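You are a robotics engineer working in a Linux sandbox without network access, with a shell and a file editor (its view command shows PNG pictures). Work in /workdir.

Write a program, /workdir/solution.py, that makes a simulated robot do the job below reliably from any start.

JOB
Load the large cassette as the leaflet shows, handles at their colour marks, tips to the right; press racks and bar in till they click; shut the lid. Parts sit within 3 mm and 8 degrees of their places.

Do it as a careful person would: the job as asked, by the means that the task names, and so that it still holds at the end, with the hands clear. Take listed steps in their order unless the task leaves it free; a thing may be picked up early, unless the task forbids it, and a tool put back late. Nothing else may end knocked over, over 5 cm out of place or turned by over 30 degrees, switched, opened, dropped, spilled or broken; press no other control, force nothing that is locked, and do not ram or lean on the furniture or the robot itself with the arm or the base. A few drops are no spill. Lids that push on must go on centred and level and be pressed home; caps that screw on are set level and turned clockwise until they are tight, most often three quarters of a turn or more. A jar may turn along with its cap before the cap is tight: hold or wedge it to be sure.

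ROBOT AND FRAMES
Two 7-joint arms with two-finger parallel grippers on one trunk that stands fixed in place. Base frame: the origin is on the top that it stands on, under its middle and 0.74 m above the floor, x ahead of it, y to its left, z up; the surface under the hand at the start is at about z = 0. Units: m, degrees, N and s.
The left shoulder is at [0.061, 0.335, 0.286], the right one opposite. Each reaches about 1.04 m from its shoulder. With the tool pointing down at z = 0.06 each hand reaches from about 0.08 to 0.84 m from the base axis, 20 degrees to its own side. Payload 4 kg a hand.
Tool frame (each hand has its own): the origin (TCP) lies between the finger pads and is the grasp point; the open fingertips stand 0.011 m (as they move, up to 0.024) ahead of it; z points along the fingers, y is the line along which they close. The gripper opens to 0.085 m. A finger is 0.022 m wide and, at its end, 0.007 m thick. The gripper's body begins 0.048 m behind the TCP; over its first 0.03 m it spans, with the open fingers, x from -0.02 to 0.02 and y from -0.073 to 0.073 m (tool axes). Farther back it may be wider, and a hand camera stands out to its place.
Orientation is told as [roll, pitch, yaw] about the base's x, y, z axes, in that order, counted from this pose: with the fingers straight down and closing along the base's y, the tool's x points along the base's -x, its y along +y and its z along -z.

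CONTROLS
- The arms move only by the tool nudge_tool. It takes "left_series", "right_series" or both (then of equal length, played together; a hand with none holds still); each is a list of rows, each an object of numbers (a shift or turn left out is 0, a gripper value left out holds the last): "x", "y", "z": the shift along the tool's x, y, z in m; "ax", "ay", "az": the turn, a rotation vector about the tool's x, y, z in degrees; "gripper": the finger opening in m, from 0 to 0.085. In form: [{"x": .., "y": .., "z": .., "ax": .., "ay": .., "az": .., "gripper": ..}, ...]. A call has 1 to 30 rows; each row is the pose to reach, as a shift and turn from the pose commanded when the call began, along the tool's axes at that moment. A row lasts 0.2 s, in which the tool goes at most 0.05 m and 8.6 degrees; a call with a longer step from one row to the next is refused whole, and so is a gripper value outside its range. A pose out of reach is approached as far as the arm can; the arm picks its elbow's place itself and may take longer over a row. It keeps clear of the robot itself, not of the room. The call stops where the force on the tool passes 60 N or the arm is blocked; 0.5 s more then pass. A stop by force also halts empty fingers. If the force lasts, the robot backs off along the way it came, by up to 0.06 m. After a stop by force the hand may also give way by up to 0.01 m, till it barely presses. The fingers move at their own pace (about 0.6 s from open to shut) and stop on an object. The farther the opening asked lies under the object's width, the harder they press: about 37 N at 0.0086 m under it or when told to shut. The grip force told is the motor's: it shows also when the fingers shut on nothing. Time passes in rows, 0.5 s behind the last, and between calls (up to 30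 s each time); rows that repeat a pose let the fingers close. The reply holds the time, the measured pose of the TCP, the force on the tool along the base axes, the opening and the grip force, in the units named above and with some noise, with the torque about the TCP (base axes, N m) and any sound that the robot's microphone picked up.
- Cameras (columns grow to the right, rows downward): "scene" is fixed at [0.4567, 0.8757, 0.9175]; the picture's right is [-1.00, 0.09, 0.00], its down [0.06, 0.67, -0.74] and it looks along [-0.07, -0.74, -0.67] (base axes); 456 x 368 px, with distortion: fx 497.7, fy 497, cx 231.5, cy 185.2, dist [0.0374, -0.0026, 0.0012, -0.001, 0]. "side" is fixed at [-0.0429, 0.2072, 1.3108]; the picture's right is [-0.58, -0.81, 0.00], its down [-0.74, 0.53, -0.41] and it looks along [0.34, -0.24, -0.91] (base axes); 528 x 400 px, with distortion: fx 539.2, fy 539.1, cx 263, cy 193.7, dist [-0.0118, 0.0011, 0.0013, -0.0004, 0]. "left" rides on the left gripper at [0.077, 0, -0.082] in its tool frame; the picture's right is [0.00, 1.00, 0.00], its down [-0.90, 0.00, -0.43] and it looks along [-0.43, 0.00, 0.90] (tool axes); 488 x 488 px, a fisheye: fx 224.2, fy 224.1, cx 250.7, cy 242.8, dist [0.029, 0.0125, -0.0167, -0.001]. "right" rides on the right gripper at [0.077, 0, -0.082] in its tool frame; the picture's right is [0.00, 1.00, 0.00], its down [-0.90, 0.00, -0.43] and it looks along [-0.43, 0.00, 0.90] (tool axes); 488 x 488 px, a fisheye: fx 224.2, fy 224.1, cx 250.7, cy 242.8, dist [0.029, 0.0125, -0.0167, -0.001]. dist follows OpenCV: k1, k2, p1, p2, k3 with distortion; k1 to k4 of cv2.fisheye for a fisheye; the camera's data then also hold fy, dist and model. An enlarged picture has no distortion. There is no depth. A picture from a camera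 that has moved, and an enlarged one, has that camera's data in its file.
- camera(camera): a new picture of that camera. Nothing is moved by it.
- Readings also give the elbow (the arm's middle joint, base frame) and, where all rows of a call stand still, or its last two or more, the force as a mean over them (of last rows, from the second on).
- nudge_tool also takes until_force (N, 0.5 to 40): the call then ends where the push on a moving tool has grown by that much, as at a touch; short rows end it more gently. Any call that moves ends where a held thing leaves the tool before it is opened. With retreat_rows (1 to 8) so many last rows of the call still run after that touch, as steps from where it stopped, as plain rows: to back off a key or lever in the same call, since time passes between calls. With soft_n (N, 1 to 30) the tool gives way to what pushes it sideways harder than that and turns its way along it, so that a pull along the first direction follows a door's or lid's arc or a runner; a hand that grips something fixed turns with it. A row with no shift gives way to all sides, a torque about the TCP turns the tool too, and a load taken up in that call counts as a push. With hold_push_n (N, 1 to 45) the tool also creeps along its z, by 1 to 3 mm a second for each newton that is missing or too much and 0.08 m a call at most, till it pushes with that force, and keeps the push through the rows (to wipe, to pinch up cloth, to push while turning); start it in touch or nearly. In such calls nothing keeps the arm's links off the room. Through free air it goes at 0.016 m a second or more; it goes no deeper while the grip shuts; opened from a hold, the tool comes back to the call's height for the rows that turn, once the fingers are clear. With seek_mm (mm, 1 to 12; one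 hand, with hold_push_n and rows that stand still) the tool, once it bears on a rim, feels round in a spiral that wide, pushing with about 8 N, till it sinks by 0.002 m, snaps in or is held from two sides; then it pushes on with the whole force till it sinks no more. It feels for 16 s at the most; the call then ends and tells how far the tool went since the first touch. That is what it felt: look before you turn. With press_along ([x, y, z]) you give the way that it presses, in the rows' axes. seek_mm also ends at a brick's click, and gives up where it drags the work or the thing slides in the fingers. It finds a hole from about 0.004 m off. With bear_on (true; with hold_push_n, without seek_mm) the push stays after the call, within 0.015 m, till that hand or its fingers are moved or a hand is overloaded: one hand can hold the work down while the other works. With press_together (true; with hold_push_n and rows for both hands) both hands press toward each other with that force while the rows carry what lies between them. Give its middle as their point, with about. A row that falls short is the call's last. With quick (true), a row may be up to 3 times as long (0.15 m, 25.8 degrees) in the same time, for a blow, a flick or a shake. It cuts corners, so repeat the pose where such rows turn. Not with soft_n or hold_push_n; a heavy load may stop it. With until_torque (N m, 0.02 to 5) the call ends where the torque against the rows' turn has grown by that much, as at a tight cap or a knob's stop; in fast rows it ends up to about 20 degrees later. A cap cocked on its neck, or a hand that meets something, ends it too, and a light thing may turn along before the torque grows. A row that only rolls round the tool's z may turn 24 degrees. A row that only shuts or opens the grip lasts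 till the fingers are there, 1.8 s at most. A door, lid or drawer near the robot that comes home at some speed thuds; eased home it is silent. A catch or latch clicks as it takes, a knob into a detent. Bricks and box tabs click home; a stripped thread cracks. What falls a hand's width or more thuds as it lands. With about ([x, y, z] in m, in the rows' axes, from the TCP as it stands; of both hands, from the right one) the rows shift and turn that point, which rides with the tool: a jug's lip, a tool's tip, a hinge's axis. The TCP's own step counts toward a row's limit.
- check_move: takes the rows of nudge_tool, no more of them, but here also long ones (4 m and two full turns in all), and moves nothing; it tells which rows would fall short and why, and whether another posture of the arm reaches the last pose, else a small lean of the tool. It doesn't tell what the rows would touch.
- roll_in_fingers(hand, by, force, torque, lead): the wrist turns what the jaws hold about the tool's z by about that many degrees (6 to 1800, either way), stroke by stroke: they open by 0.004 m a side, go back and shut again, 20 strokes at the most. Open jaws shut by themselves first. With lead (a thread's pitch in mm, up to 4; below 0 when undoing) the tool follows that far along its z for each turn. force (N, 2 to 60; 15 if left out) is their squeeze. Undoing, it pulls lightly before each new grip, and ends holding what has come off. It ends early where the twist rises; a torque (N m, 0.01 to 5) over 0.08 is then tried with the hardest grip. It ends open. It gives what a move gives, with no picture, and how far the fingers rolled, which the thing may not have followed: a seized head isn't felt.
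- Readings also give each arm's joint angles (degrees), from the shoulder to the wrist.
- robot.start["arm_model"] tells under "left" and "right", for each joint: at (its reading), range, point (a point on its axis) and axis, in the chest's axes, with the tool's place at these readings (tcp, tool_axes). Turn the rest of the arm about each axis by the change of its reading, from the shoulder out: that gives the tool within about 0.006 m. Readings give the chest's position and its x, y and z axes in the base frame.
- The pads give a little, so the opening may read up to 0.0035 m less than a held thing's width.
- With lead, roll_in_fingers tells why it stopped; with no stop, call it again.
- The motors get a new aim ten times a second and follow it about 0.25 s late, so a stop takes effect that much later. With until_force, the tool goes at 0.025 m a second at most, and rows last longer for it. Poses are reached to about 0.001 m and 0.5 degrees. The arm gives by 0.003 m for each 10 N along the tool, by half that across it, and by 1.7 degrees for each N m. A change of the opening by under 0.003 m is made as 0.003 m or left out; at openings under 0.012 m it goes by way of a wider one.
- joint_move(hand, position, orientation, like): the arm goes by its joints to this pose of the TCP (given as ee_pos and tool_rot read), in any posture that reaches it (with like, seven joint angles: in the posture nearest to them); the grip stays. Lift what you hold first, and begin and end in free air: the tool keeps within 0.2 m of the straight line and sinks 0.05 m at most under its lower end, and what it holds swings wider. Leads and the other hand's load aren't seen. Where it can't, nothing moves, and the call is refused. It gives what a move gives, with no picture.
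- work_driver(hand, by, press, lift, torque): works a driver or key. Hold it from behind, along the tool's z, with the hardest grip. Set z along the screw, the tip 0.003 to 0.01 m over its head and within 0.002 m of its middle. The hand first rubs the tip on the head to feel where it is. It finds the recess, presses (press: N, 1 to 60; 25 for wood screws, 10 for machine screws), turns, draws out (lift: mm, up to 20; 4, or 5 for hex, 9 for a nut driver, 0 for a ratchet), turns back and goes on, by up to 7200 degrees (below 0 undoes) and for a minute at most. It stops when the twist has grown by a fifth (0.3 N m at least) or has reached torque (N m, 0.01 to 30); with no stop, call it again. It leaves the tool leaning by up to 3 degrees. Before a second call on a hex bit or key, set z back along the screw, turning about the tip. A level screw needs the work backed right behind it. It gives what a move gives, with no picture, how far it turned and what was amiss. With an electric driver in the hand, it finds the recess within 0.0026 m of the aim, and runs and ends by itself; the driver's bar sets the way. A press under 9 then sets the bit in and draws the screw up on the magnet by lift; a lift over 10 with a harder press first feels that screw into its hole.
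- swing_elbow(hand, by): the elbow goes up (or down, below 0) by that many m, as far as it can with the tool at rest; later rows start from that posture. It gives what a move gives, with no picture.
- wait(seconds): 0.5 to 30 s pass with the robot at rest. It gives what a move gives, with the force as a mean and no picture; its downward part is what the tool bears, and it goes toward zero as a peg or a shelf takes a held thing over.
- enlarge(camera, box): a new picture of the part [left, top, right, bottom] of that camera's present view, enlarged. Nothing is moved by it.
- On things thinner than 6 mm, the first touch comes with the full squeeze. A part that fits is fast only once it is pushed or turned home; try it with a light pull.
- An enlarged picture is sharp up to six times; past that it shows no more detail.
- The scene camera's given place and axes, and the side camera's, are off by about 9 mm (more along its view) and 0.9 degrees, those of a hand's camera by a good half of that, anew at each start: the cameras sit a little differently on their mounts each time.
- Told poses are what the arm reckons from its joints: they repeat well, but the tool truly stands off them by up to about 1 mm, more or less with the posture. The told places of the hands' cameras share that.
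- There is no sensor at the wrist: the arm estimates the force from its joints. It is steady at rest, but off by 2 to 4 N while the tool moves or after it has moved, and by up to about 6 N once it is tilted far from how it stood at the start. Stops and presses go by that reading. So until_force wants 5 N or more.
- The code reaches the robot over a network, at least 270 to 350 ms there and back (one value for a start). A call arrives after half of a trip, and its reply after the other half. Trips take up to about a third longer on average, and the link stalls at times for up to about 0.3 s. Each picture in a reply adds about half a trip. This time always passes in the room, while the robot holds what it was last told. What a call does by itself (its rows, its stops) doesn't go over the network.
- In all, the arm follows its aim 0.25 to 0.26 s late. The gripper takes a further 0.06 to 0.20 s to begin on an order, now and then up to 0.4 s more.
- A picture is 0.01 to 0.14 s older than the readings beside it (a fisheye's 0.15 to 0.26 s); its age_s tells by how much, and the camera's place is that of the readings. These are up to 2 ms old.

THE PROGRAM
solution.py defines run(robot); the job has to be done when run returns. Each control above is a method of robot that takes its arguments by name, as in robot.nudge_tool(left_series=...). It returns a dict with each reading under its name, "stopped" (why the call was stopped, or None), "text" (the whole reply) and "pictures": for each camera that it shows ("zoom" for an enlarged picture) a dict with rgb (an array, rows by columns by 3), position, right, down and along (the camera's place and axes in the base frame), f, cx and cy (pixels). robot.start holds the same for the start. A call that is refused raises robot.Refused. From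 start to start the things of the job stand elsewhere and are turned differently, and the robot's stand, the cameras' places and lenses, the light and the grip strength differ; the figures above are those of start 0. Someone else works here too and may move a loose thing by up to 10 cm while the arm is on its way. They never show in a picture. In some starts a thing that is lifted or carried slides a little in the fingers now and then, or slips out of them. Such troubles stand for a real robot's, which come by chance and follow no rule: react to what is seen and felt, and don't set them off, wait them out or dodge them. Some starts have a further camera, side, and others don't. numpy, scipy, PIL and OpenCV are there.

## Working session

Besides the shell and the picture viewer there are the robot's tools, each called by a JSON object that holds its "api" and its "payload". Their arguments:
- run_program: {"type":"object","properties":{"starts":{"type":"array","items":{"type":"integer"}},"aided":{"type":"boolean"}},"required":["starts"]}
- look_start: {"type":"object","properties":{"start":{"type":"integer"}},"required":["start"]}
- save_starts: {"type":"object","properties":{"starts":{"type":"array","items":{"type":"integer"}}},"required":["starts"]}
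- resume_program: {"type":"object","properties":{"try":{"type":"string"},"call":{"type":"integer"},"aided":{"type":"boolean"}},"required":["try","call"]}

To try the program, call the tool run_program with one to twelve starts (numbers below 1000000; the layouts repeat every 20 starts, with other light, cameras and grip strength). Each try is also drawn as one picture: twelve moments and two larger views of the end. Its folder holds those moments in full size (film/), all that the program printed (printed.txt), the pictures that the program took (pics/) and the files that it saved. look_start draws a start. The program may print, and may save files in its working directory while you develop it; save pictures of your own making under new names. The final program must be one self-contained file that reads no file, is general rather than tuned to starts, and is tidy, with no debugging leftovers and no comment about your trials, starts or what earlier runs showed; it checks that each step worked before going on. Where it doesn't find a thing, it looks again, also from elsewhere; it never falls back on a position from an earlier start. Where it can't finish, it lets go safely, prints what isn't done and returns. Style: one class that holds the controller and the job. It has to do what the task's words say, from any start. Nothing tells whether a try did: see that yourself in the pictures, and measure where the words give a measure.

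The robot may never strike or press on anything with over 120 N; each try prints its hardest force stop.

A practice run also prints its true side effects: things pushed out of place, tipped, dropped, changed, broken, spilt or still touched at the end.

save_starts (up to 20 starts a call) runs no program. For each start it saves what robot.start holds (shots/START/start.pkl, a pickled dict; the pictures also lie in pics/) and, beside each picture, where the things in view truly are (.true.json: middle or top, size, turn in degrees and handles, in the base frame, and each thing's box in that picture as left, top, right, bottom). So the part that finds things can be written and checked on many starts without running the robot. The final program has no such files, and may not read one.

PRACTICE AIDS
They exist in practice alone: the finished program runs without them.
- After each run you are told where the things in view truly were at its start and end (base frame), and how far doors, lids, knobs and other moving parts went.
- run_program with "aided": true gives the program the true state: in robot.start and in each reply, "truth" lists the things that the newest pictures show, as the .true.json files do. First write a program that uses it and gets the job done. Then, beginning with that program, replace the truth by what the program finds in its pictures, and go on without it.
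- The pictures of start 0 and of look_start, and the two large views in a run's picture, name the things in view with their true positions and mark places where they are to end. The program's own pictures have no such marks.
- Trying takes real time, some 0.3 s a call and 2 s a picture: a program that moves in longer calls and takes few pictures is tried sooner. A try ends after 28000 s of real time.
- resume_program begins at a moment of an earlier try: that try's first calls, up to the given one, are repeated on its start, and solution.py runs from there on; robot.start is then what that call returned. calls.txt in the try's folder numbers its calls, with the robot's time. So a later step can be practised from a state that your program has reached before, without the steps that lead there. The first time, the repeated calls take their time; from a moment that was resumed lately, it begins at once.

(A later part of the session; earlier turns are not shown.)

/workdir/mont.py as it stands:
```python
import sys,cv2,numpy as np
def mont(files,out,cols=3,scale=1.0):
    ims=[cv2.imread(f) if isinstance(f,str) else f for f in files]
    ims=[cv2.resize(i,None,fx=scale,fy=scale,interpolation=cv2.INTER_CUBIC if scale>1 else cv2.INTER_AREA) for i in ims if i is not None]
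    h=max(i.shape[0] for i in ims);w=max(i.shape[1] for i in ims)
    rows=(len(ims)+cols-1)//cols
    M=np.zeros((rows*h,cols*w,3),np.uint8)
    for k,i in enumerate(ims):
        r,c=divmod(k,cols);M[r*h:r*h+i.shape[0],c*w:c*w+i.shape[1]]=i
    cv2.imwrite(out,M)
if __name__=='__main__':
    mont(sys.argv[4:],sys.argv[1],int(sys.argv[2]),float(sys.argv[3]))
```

```bash
cd /workdir; ls runs runs/002_start0 runs/002_start0/pics; cat runs/002_start0/calls.txt; cat runs/002_start0/pics/*zoom.json | head -c 1500; head -30 runs/002_start0/printed.txt
```

```text
runs:
002_start0

runs/002_start0:
a.pkl
b.pkl
c.pkl
calls.txt
film
film.png
pics
printed.txt
solution.py
z1.pkl
z2.pkl
z3.pkl
z4.pkl

runs/002_start0/pics:
000_left.json
000_left.png
000_right.json
000_right.png
000_scene.json
000_scene.png
000_side.json
000_side.png
001_zoom.json
001_zoom.png
003_left.json
003_left.png
004_zoom.json
004_zoom.png
005_zoom.json
005_zoom.png
006_zoom.json
006_zoom.png
007_zoom.json
007_zoom.png
010_left.json
010_left.png
011_zoom.json
011_zoom.png
016_right.json
016_right.png
017_zoom.json
017_zoom.png
019_zoom.json
019_zoom.png
1 0.2 s enlarge
2 2.1 s nudge_tool
3 2.5 s camera
4 3.0 s enlarge
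5 3.5 s enlarge
6 4.0 s enlarge
7 4.5 s enlarge
8 6.3 s nudge_tool
9 6.6 s camera
10 7.1 s enlarge
11 9.4 s nudge_tool
12 11.4 s nudge_tool
13 13.1 s nudge_tool
14 13.3 s camera
15 13.8 s enlarge
16 16.0 s nudge_tool
17 16.4 s enlarge
{"position": [0.4585, 0.0916, 0.3607], "right": [0.0012, 1.0, 0.0001], "down": [0.9023, -0.0011, 0.4311], "along": [0.4311, -0.0004, -0.9023], "f": 556.8, "cx": 276.1, "cy": 266.1, "age_s": 0.242}{"position": [0.3128, 0.1213, 0.3317], "right": [0.0054, 1.0, -0.002], "down": [0.5658, -0.0014, 0.8245], "along": [0.8245, -0.0056, -0.5658], "f": 529.2, "cx": 489.6, "cy": 466.2, "age_s": 0.237}{"position": [0.3128, 0.1213, 0.3316], "right": [0.0054, 1.0, -0.0019], "down": [0.566, -0.0014, 0.8244], "along": [0.8244, -0.0055, -0.566], "f": 532.4, "cx": 1.6, "cy": 466.5, "age_s": 0.238}{"position": [0.3128, 0.1213, 0.3317], "right": [0.0054, 1.0, -0.0019], "down": [0.5659, -0.0014, 0.8245], "along": [0.8245, -0.0055, -0.5659], "f": 573.4, "cx": 489.7, "cy": 134.0, "age_s": 0.247}{"position": [0.3128, 0.1213, 0.3317], "right": [0.0054, 1.0, -0.0019], "down": [0.5658, -0.0014, 0.8245], "along": [0.8245, -0.0055, -0.5658], "f": 576.1, "cx": 1.7, "cy": 133.8, "age_s": 0.229}{"position": [0.343, 0.0644, 0.2483], "right": [0.0104, 0.9988, -0.0471], "down": [0.8987, 0.0113, 0.4386], "along": [0.4385, -0.0469, -0.8975], "f": 258.4, "cx": 245.9, "cy": 460.0, "age_s": 0.221}{"position": [0.323, -0.2009, 0.2427], "right": [-0.0004, 1.0, 0.0003], "down": [0.9014, 0.0002, 0.433], "along": [0.433, 0.0005, -0.9014], "f": 258.4, "cx": 245.9, "cy": 460.0, "age_s": 0.21}{"position": [0.3235, -0.3607, 0.2023], "right": [-0.0006, 1.0, -0.0003], "down": [0.9016, 0.0006, 0.4325], "along": [0.4325, 0.0, -02.48 times; it has an f, cx and cy of its own
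time_s: 2.1
left_ee_pos: [0.4198, 0.12, 0.3001]
left_tool_rot: [-0.2, -30.2, -0.2]
left_ft_force: [0.8, 2.4, -0.8]
left_wrist_torque: [-0.32, 0.07, -0.13]
left_grip_width: 0.0852
left_grip_force: 0.1
left_joint angles: [13.6, 2.6, -32.7, 114.0, 31.8, 46.1, 115.4]
left_elbow: [0.0758, 0.3331, 0.7059]
right_ee_pos: [0.5299, -0.348, 0.2538]
right_tool_rot: [-0.1, -0.1, 0.1]
right_ft_force: [0.4, 0.0, 0.2]
right_wrist_torque: [0.02, 0.01, 0.05]
right_grip_width: 0.0852
right_grip_force: 0.1
right_joint angles: [32.7, 31.9, 57.2, 86.6, -27.2, 76.3, -152.9]
right_elbow: [0.255, -0.2149, 0.64]
left joints allow a turn about the tool's z of: [60.0, -290.0]
chest position: [-0.0001, -0.0, 0.2858]
chest axes: [[1.0, 0.0001, 0.0], [-0.0001, 1.0, 0.0], [0.0, 0.0, 1.0]] []
taken
time_s: 6.3
left_ee_pos: [0.4206, 0.0592, 0.1684]
left_tool_rot: [-2.2, -0.4, -0.4]
left_ft_force: [-2.5, 8.8, 20.3]
left_wrist_torque: [-1.83, 0.18, -0.34]
left_grip_width: 0.0852
left_grip_force: 0.2
left_joint angles: [12.0, 31.3, -35.4, 98.5, 20.0, 55.0, 125.9]
```

```bash
cd /workdir/runs/002_start0/pics; python3 - <<'E'
import cv2
import sys; sys.path.insert(0,'/workdir')
from mont import mont
ims=[cv2.rotate(cv2.imread(f'{n}_zoom.png'),cv2.ROTATE_180) for n in ('007','006','005','004')]
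mont(ims,'/workdir/v/a.png',2,1.6)
mont(['011_zoom.png','017_zoom.png','019_zoom.png','016_right.png'],'/workdir/v/b.png',2,1.6)
E
```

```text
(no output)
```

View /workdir/v/a.png

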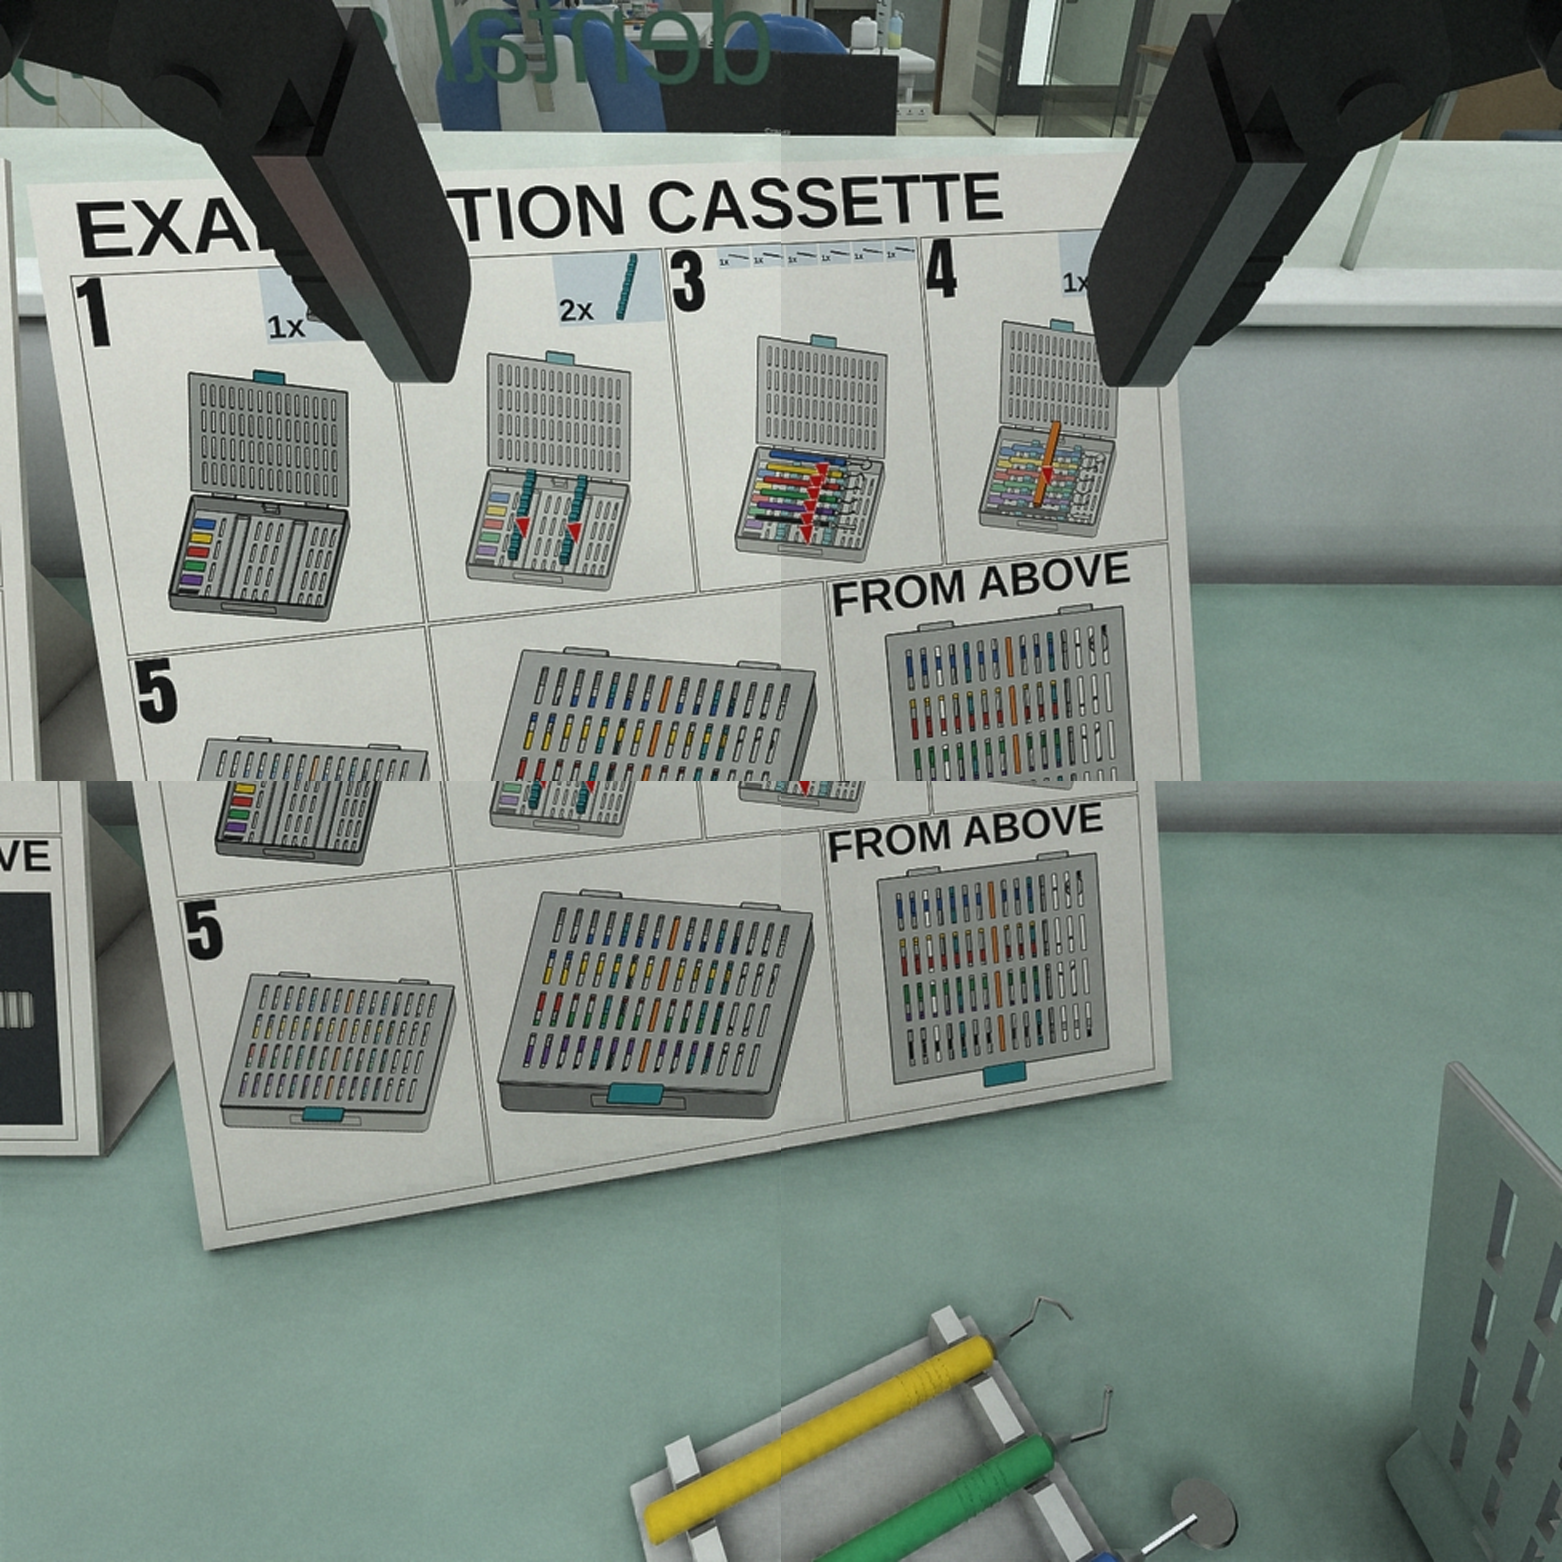

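View /workdir/v/b.png

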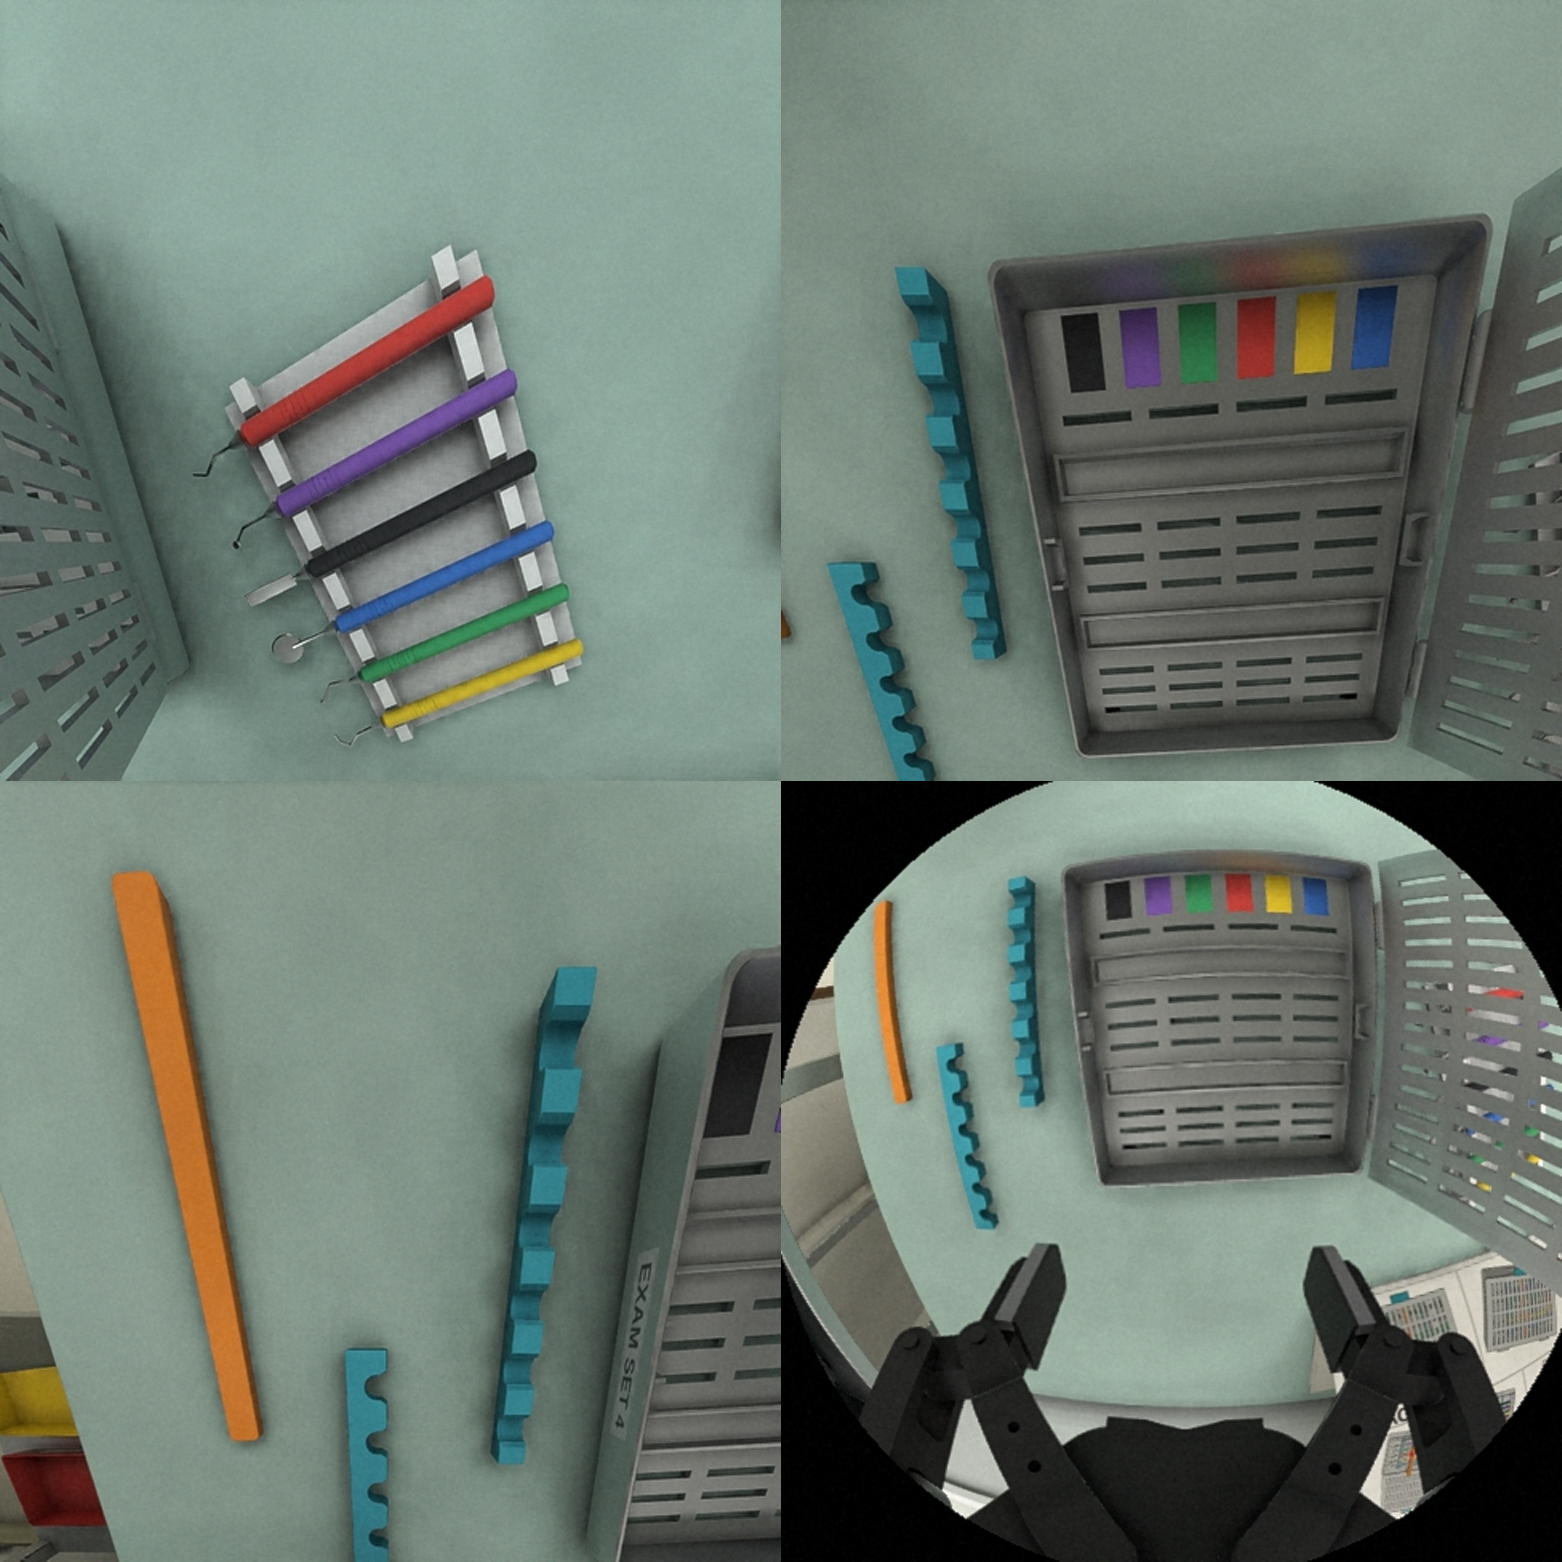

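View /workdir/runs/002_start0/film.png

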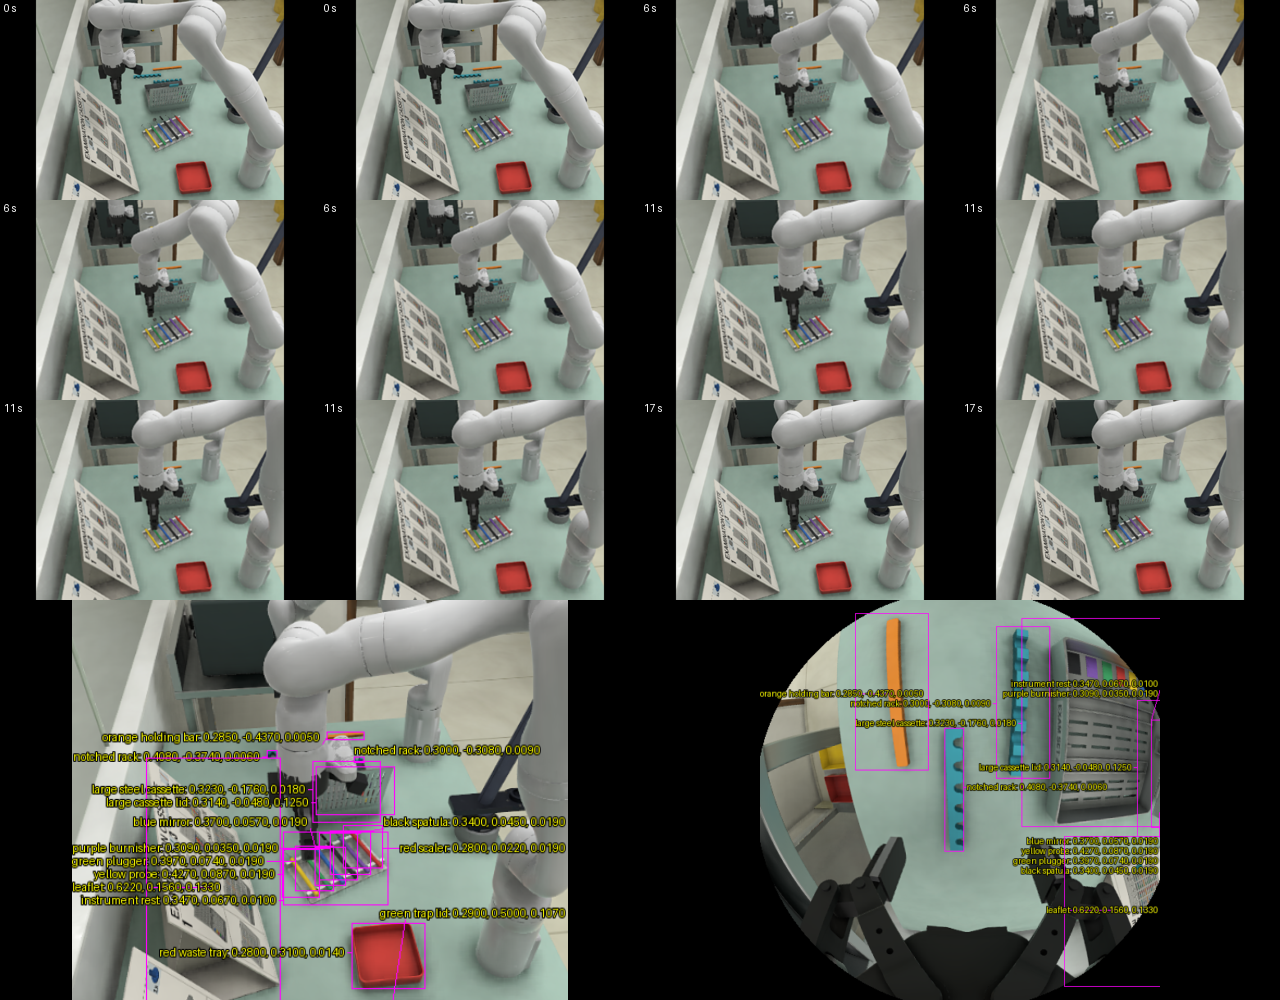

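```bash
cd /workdir; python3 - <<'E'
import pickle
d=pickle.load(open('runs/002_start0/c.pkl','rb'))
print(d.keys()); print(d['truth']); print(d['text'])
d=pickle.load(open('runs/002_start0/z3.pkl','rb'))
print(d.keys()); print(d['text']); print({k:v for k,v in d['pictures']['zoom'].items() if k!='rgb'})
E
ls runs/002_start0/film; python3 mont.py v/a.png 4 1 $(for s in 0 1 2 3 4 5 6 7 8 9 10 11 ; do echo shots/$s/pics/000_right.png; done)
```

```text
dict_keys(['stopped', 'text', 'taken', 'truth', 'pictures'])
[{'name': 'large steel cassette', 'centre': [0.323, -0.176, 0.018], 'size': [0.204, 0.18, 0.035], 'yaw': 4.0, 'tilt': 0, 'foot_top_z': [0.0, 0.035]}, {'name': 'blue mirror', 'centre': [0.37, 0.057, 0.019], 'size': [0.163, 0.018, 0.01], 'yaw': -66.0, 'tilt': 12, 'foot_top_z': [0.012, 0.026]}, {'name': 'yellow probe', 'centre': [0.427, 0.087, 0.019], 'size': [0.154, 0.012, 0.01], 'yaw': -66.0, 'tilt': 11, 'foot_top_z': [0.013, 0.025]}, {'name': 'red scaler', 'centre': [0.28, 0.022, 0.019], 'size': [0.154, 0.012, 0.01], 'yaw': -66.0, 'tilt': 11, 'foot_top_z': [0.013, 0.025]}, {'name': 'green plugger', 'centre': [0.397, 0.074, 0.019], 'size': [0.154, 0.012, 0.01], 'yaw': -66.0, 'tilt': 11, 'foot_top_z': [0.013, 0.025]}, {'name': 'purple burnisher', 'centre': [0.309, 0.035, 0.019], 'size': [0.154, 0.012, 0.01], 'yaw': -66.0, 'tilt': 11, 'foot_top_z': [0.013, 0.025]}, {'name': 'black spatula', 'centre': [0.34, 0.045, 0.019], 'size': [0.161, 0.01, 0.01], 'yaw': -66.0, 'tilt': 11, 'foot_top_z': [0.013, 0.025]}, {'name': 'notched rack', 'centre': [0.3, -0.308, 0.009], 'size': [0.012, 0.156, 0.018], 'yaw': -90.0, 'tilt': 0, 'foot_top_z': [0.0, 0.018]}, {'name': 'notched rack', 'centre': [0.408, -0.374, 0.006], 'size': [0.012, 0.156, 0.018], 'yaw': -90.0, 'tilt': 90, 'foot_top_z':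 [0.0, 0.012]}, {'name': 'orange holding bar', 'centre': [0.285, -0.437, 0.005], 'size': [0.014, 0.172, 0.01], 'yaw': -87.0, 'tilt': 0, 'foot_top_z': [0.0, 0.01]}, {'name': 'large cassette lid', 'centre': [0.314, -0.048, 0.125], 'handles': [[0.311, -0.012, 0.214]], 'moves': 'turns', 'axis': [-1.0, -0.07, 0.0], 'pivot': [0.316, -0.084, 0.037], 'now': 112.0, 'shut_open': [0.0, 112.0]}, {'name': 'leaflet', 'centre': [0.622, 0.156, 0.133], 'size': [0.42, 0.193, 0.265], 'yaw': -79.0, 'tilt': 0, 'foot_top_z': [0.0, 0.265]}, {'name': 'instrument rest', 'centre': [0.347, 0.067, 0.01], 'size': [0.13, 0.196, 0.02], 'yaw': -66.0, 'tilt': 0, 'foot_top_z': [0.0, 0.02]}, {'name': 'red waste tray', 'centre': [0.28, 0.31, 0.014], 'size': [0.12, 0.12, 0.028], 'yaw': -90.0, 'tilt': 0, 'foot_top_z': [0.0, 0.028]}, {'name': 'green trap lid', 'centre': [0.29, 0.5, 0.107], 'size': [0.088, 0.088, 0.043], 'yaw': -90.0, 'tilt': 0, 'foot_top_z': [0.085, 0.128]}, {'name': 'suction trap', 'centre': [0.29, 0.5, 0.049], 'size': [0.17, 0.14, 0.098], 'yaw': -90.0, 'tilt': 0, 'foot_top_z': [0.0, 0.098]}]
taken
dict_keys(['stopped', 'text', '1.15 times; it has an f, cx and cy of its own', 'truth', 'pictures'])
1.15 times; it has an f, cx and cy of its own
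{'position': array([ 0.323 , -0.2009,  0.2427]), 'right': array([-4.e-04,  1.e+00,  3.e-04]), 'down': array([9.014e-01, 2.000e-04, 4.330e-01]), 'along': array([ 4.330e-01,  5.000e-04, -9.014e-01]), 'f': 258.4, 'cx': 245.9, 'cy': 460.0, 'age_s': 0.21}
00_0s.png
01_0s.png
02_6s.png
03_6s.png
04_6s.png
05_6s.png
06_11s.png
07_11s.png
08_11s.png
09_11s.png
10_17s.png
11_17s.png
```

```bash
cd /workdir; python3 - <<'E'
import pickle,numpy as np
np.set_printoptions(precision=3,suppress=True,linewidth=200)
for s in range(20):
    d=pickle.load(open(f'shots/{s}/start.pkl','rb'))
    m=d['arm_model']
    print(s,'chest',d['chest position'],'L',m['left']['point'][0],d['left_ee_pos'],d['left_tool_rot'],'R',m['right']['point'][0],d['right_ee_pos'],d['right_tool_rot'],d['right_joint angles'])
    print('    scene',d['pictures']['scene']['position'],'side',d['pictures']['side']['position'],'f',d['pictures']['right']['f'],d['pictures']['right']['rgb'].shape,d['pictures']['right']['model'],d['pictures']['right']['position']-d['right_ee_pos'],d['pictures']['right']['along'])
E
python3 mont.py v/a.png 4 0.9 $(for s in 1 3 4 8 9 14 15 17 18 19 16 10; do echo shots/$s/pics/000_side.png; done)
```

```text
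0 chest [-0.0001, -0.0, 0.2858] L [0.06, 0.33, -0.1283] [0.5356, 0.0908, 0.2792] [0.0, 0.0, 0.0] R [0.06, -0.33, -0.1283] [0.5301, -0.348, 0.2538] [-0.1, -0.1, 0.0] [32.6, 31.9, 57.2, 86.6, -27.2, 76.3, -152.9]
    scene [0.457 0.876 0.917] side [-0.043  0.207  1.311] f 224.2 (488, 488, 3) fisheye [-0.076 -0.     0.083] [ 0.432 -0.    -0.902]
1 chest [0.0001, 0.0, 0.2858] L [0.06, 0.33, -0.1283] [0.4431, 0.1224, 0.2483] [0.0, 0.0, 0.0] R [0.06, -0.33, -0.1283] [0.464, -0.283, 0.27] [0.0, -0.1, 0.0] [-41.3, 40.4, -84.5, 93.7, 40.5, 83.6, 133.0]
    scene [-0.184 -0.693  1.121] side [0.476 0.761 0.416] f 224.2 (488, 488, 3) fisheye [-0.076 -0.     0.083] [ 0.432  0.    -0.902]
2 chest [-0.0, 0.0001, 0.286] L [0.06, 0.33, -0.1283] [0.429, 0.1656, 0.2975] [0.0, 0.0, 0.1] R [0.06, -0.33, -0.1283] [0.4974, -0.2177, 0.2613] [0.0, 0.0, 0.1] [-21.2, 33.1, -58.7, 86.6, 28.6, 76.5, 140.1]
    scene [0.333 1.008 0.907] side [-0.385  1.385  0.813] f 224.2 (488, 488, 3) fisheye [-0.076  0.     0.083] [ 0.429 -0.    -0.903]
3 chest [0.0, -0.0, 0.2857] L [0.06, 0.33, -0.1283] [0.4526, -0.0828, 0.3213] [-0.1, -0.1, 0.1] R [0.06, -0.33, -0.1283] [0.4268, -0.5472, 0.2817] [0.0, 0.0, 0.0] [-7.9, 18.6, 31.5, 91.1, -10.0, 73.1, -139.0]
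    scene [-0.014  0.254  0.698] side [0.254 0.837 0.355] f 224.2 (488, 488, 3) fisheye [-0.076  0.     0.083] [ 0.432  0.001 -0.902]
4 chest [0.0001, 0.0001, 0.2857] L [0.06, 0.33, -0.1283] [0.4522, -0.0823, 0.2774] [0.1, 0.2, 0.0] R [0.06, -0.33, -0.1283] [0.4823, -0.5688, 0.3013] [0.0, 0.0, 0.0] [-6.1, 27.2, 38.6, 76.8, -16.8, 81.7, -136.0]
    scene [-0.503  0.484  1.282] side [ 0.055 -0.711  1.   ] f 224.2 (488, 488, 3) fisheye [-0.076  0.     0.082] [ 0.432 -0.002 -0.902]
5 chest [-0.0, -0.0001, 0.2858] L [0.06, 0.33, -0.1283] [0.4371, 0.1438, 0.3006] [0.0, 0.0, 0.0] R [0.06, -0.33, -0.1283] [0.4789, -0.2571, 0.3401] [0.0, 0.0, 0.0] [-32.6, 30.9, -72.1, 80.4, 29.2, 89.4, 142.8]
    scene [-0.047  0.366  0.879] side [-0.004 -0.808  0.392] f 224.2 (488, 488, 3) fisheye [-0.076  0.     0.083] [ 0.429 -0.001 -0.903]
6 chest [-0.0001, -0.0002, 0.2858] L [0.06, 0.33, -0.1283] [0.5404, 0.0599, 0.3162] [-0.1, -0.1, 0.1] R [0.06, -0.33, -0.1283] [0.4446, -0.4267, 0.2875] [0.0, 0.0, 0.0] [39.4, 28.4, 81.4, 96.4, -28.5, 80.3, -133.9]
    scene [-0.4    0.624  0.985] side [0.174 0.772 0.379] f 224.2 (488, 488, 3) fisheye [-0.076  0.     0.083] [ 0.43   0.001 -0.903]
7 chest [-0.0002, 0.0001, 0.2857] L [0.06, 0.33, -0.1283] [0.5008, 0.2106, 0.2407] [0.0, 0.0, 0.1] R [0.06, -0.33, -0.1283] [0.4733, -0.2674, 0.3497] [0.0, 0.0, -0.1] [-34.9, 29.7, -72.9, 80.1, 28.3, 90.4, 144.5]
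    scene [-0.055  0.486  0.889] side [-0.261 -0.714  1.116] f 224.2 (488, 488, 3) fisheye [-0.076  0.     0.083] [ 0.429 -0.001 -0.903]
8 chest [0.0, -0.0, 0.2856] L [0.06, 0.33, -0.1283] [0.5083, 0.1927, 0.2754] [0.0, -0.1, -0.1] R [0.06, -0.33, -0.1283] [0.4331, -0.1539, 0.3222] [0.0, 0.0, 0.0] [-5.6, 19.2, -43.0, 85.9, 13.2, 80.1, 141.9]
    scene [0.415 0.741 0.719] side [-0.384  1.005  1.372] f 224.2 (488, 488, 3) fisheye [-0.076  0.     0.083] [ 0.43  -0.    -0.903]
9 chest [-0.0001, 0.0002, 0.2858] L [0.06, 0.33, -0.1283] [0.3695, -0.07, 0.3508] [-0.1, -0.1, 0.0] R [0.06, -0.33, -0.1283] [0.3829, -0.5582, 0.3343] [0.0, -0.1, 0.0] [-15.4, 11.9, 25.4, 88.9, -5.2, 80.3, -138.8]
    scene [-0.069 -0.772  0.796] side [0.362 0.638 0.448] f 224.2 (488, 488, 3) fisheye [-0.076 -0.     0.083] [ 0.43  -0.001 -0.903]
10 chest [-0.0001, 0.0, 0.2858] L [0.06, 0.33, -0.1283] [0.4804, 0.2552, 0.2522] [0.0, -0.2, 0.1] R [0.06, -0.33, -0.1283] [0.4457, -0.1132, 0.2564] [0.0, 0.0, 0.0] [7.7, 24.0, -31.3, 89.6, 13.0, 70.1, 138.8]
    scene [-0.037  0.474  0.903] side [0.115 0.879 0.448] f 224.2 (488, 488, 3) fisheye [-0.076 -0.     0.083] [ 0.431  0.002 -0.902]
11 chest [-0.0001, 0.0, 0.2858] L [0.06, 0.33, -0.1283] [0.4439, 0.1199, 0.262] [0.0, 0.0, 0.1] R [0.06, -0.33, -0.1283] [0.4679, -0.2769, 0.2616] [0.0, -0.1, 0.0] [-39.8, 41.0, -83.3, 94.0, 41.1, 82.5, 132.1]
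    scene [-0.124  0.37   0.788] side [-1.499  0.962  0.604] f 224.2 (488, 488, 3) fisheye [-0.076  0.     0.083] [ 0.431  0.    -0.902]
12 chest [0.0001, -0.0, 0.2858] L [0.06, 0.33, -0.1283] [0.444, 0.1177, 0.3124] [0.0, 0.0, 0.0] R [0.06, -0.33, -0.1283] [0.4054, -0.2172, 0.2823] [0.0, 0.1, 0.1] [-33.3, 22.4, -70.1, 99.4, 21.8, 73.9, 138.4]
    scene [0.148 0.678 0.657] side [0.679 1.438 0.711] f 224.2 (488, 488, 3) fisheye [-0.076 -0.     0.083] [ 0.426  0.002 -0.905]
13 chest [-0.0, 0.0001, 0.2856] L [0.06, 0.33, -0.1283] [0.4104, 0.2068, 0.3204] [0.0, 0.0, 0.1] R [0.06, -0.33, -0.1283] [0.4351, -0.1484, 0.2889] [-0.1, 0.0, 0.1] [-1.8, 20.2, -38.4, 90.0, 13.0, 74.3, 141.6]
    scene [0.211 1.037 0.845] side [-0.543  1.337  0.593] f 224.2 (488, 488, 3) fisheye [-0.076  0.     0.083] [ 0.431 -0.    -0.902]
14 chest [-0.0, 0.0, 0.2858] L [0.06, 0.33, -0.1283] [0.5503, 0.3934, 0.2816] [0.0, 0.0, 0.0] R [0.06, -0.33, -0.1283] [0.4446, -0.1174, 0.2698] [-0.1, 0.0, 0.0] [5.6, 23.4, -33.9, 88.3, 13.5, 72.4, 138.6]
    scene [-0.164 -0.653  1.177] side [0.275 0.879 0.522] f 224.2 (488, 488, 3) fisheye [-0.076  0.     0.083] [ 0.429  0.001 -0.903]
15 chest [0.0002, -0.0, 0.2857] L [0.06, 0.33, -0.1283] [0.4868, 0.2403, 0.2534] [0.0, 0.0, 0.0] R [0.06, -0.33, -0.1283] [0.4987, -0.2159, 0.2941] [0.0, 0.0, 0.0] [-18.7, 29.8, -54.3, 82.0, 24.2, 80.5, 144.1]
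    scene [-0.119  0.342  0.884] side [0.137 0.829 0.348] f 224.2 (488, 488, 3) fisheye [-0.076 -0.     0.083] [ 0.429  0.001 -0.903]
16 chest [-0.0, -0.0, 0.2858] L [0.06, 0.33, -0.1283] [0.4841, 0.247, 0.26] [0.0, -0.1, 0.0] R [0.06, -0.33, -0.1283] [0.4839, -0.2462, 0.3352] [0.0, -0.1, 0.0] [-29.4, 30.2, -68.1, 80.0, 27.8, 87.9, 143.2]
    scene [-0.063  0.396  0.887] side [0.234 0.84  0.403] f 224.2 (488, 488, 3) fisheye [-0.08   0.     0.081] [ 0.431 -0.    -0.902]
17 chest [-0.0001, -0.0001, 0.2857] L [0.06, 0.33, -0.1283] [0.4313, 0.1581, 0.3459] [0.0, 0.1, 0.0] R [0.06, -0.33, -0.1283] [0.4851, -0.2448, 0.2953] [0.0, -0.1, 0.1] [-30.2, 33.1, -69.6, 85.7, 31.1, 82.6, 139.8]
    scene [ 0.343 -0.848  0.612] side [-0.453 -0.91   0.677] f 224.2 (488, 488, 3) fisheye [-0.076 -0.     0.083] [ 0.432  0.001 -0.902]
18 chest [0.0002, -0.0, 0.286] L [0.06, 0.33, -0.1283] [0.4556, 0.2957, 0.3001] [0.0, 0.0, 0.0] R [0.06, -0.33, -0.1283] [0.4434, -0.1225, 0.2995] [0.0, -0.1, 0.0] [4.3, 21.7, -34.9, 85.1, 12.6, 77.0, 139.9]
    scene [-0.021  0.482  0.781] side [0.103 1.07  0.623] f 224.2 (488, 488, 3) fisheye [-0.076 -0.     0.083] [ 0.432  0.001 -0.902]
19 chest [-0.0, 0.0001, 0.2858] L [0.06, 0.33, -0.1283] [0.3749, -0.028, 0.346] [0.0, 0.0, 0.0] R [0.06, -0.33, -0.1283] [0.4367, -0.462, 0.317] [-0.1, -0.1, 0.0] [20.7, 16.2, 53.3, 91.6, -13.2, 78.8, -146.0]
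    scene [-0.699  0.742  1.061] side [ 0.051 -1.073  0.535] f 224.2 (488, 488, 3) fisheye [-0.076  0.     0.083] [ 0.432 -0.001 -0.902]
```

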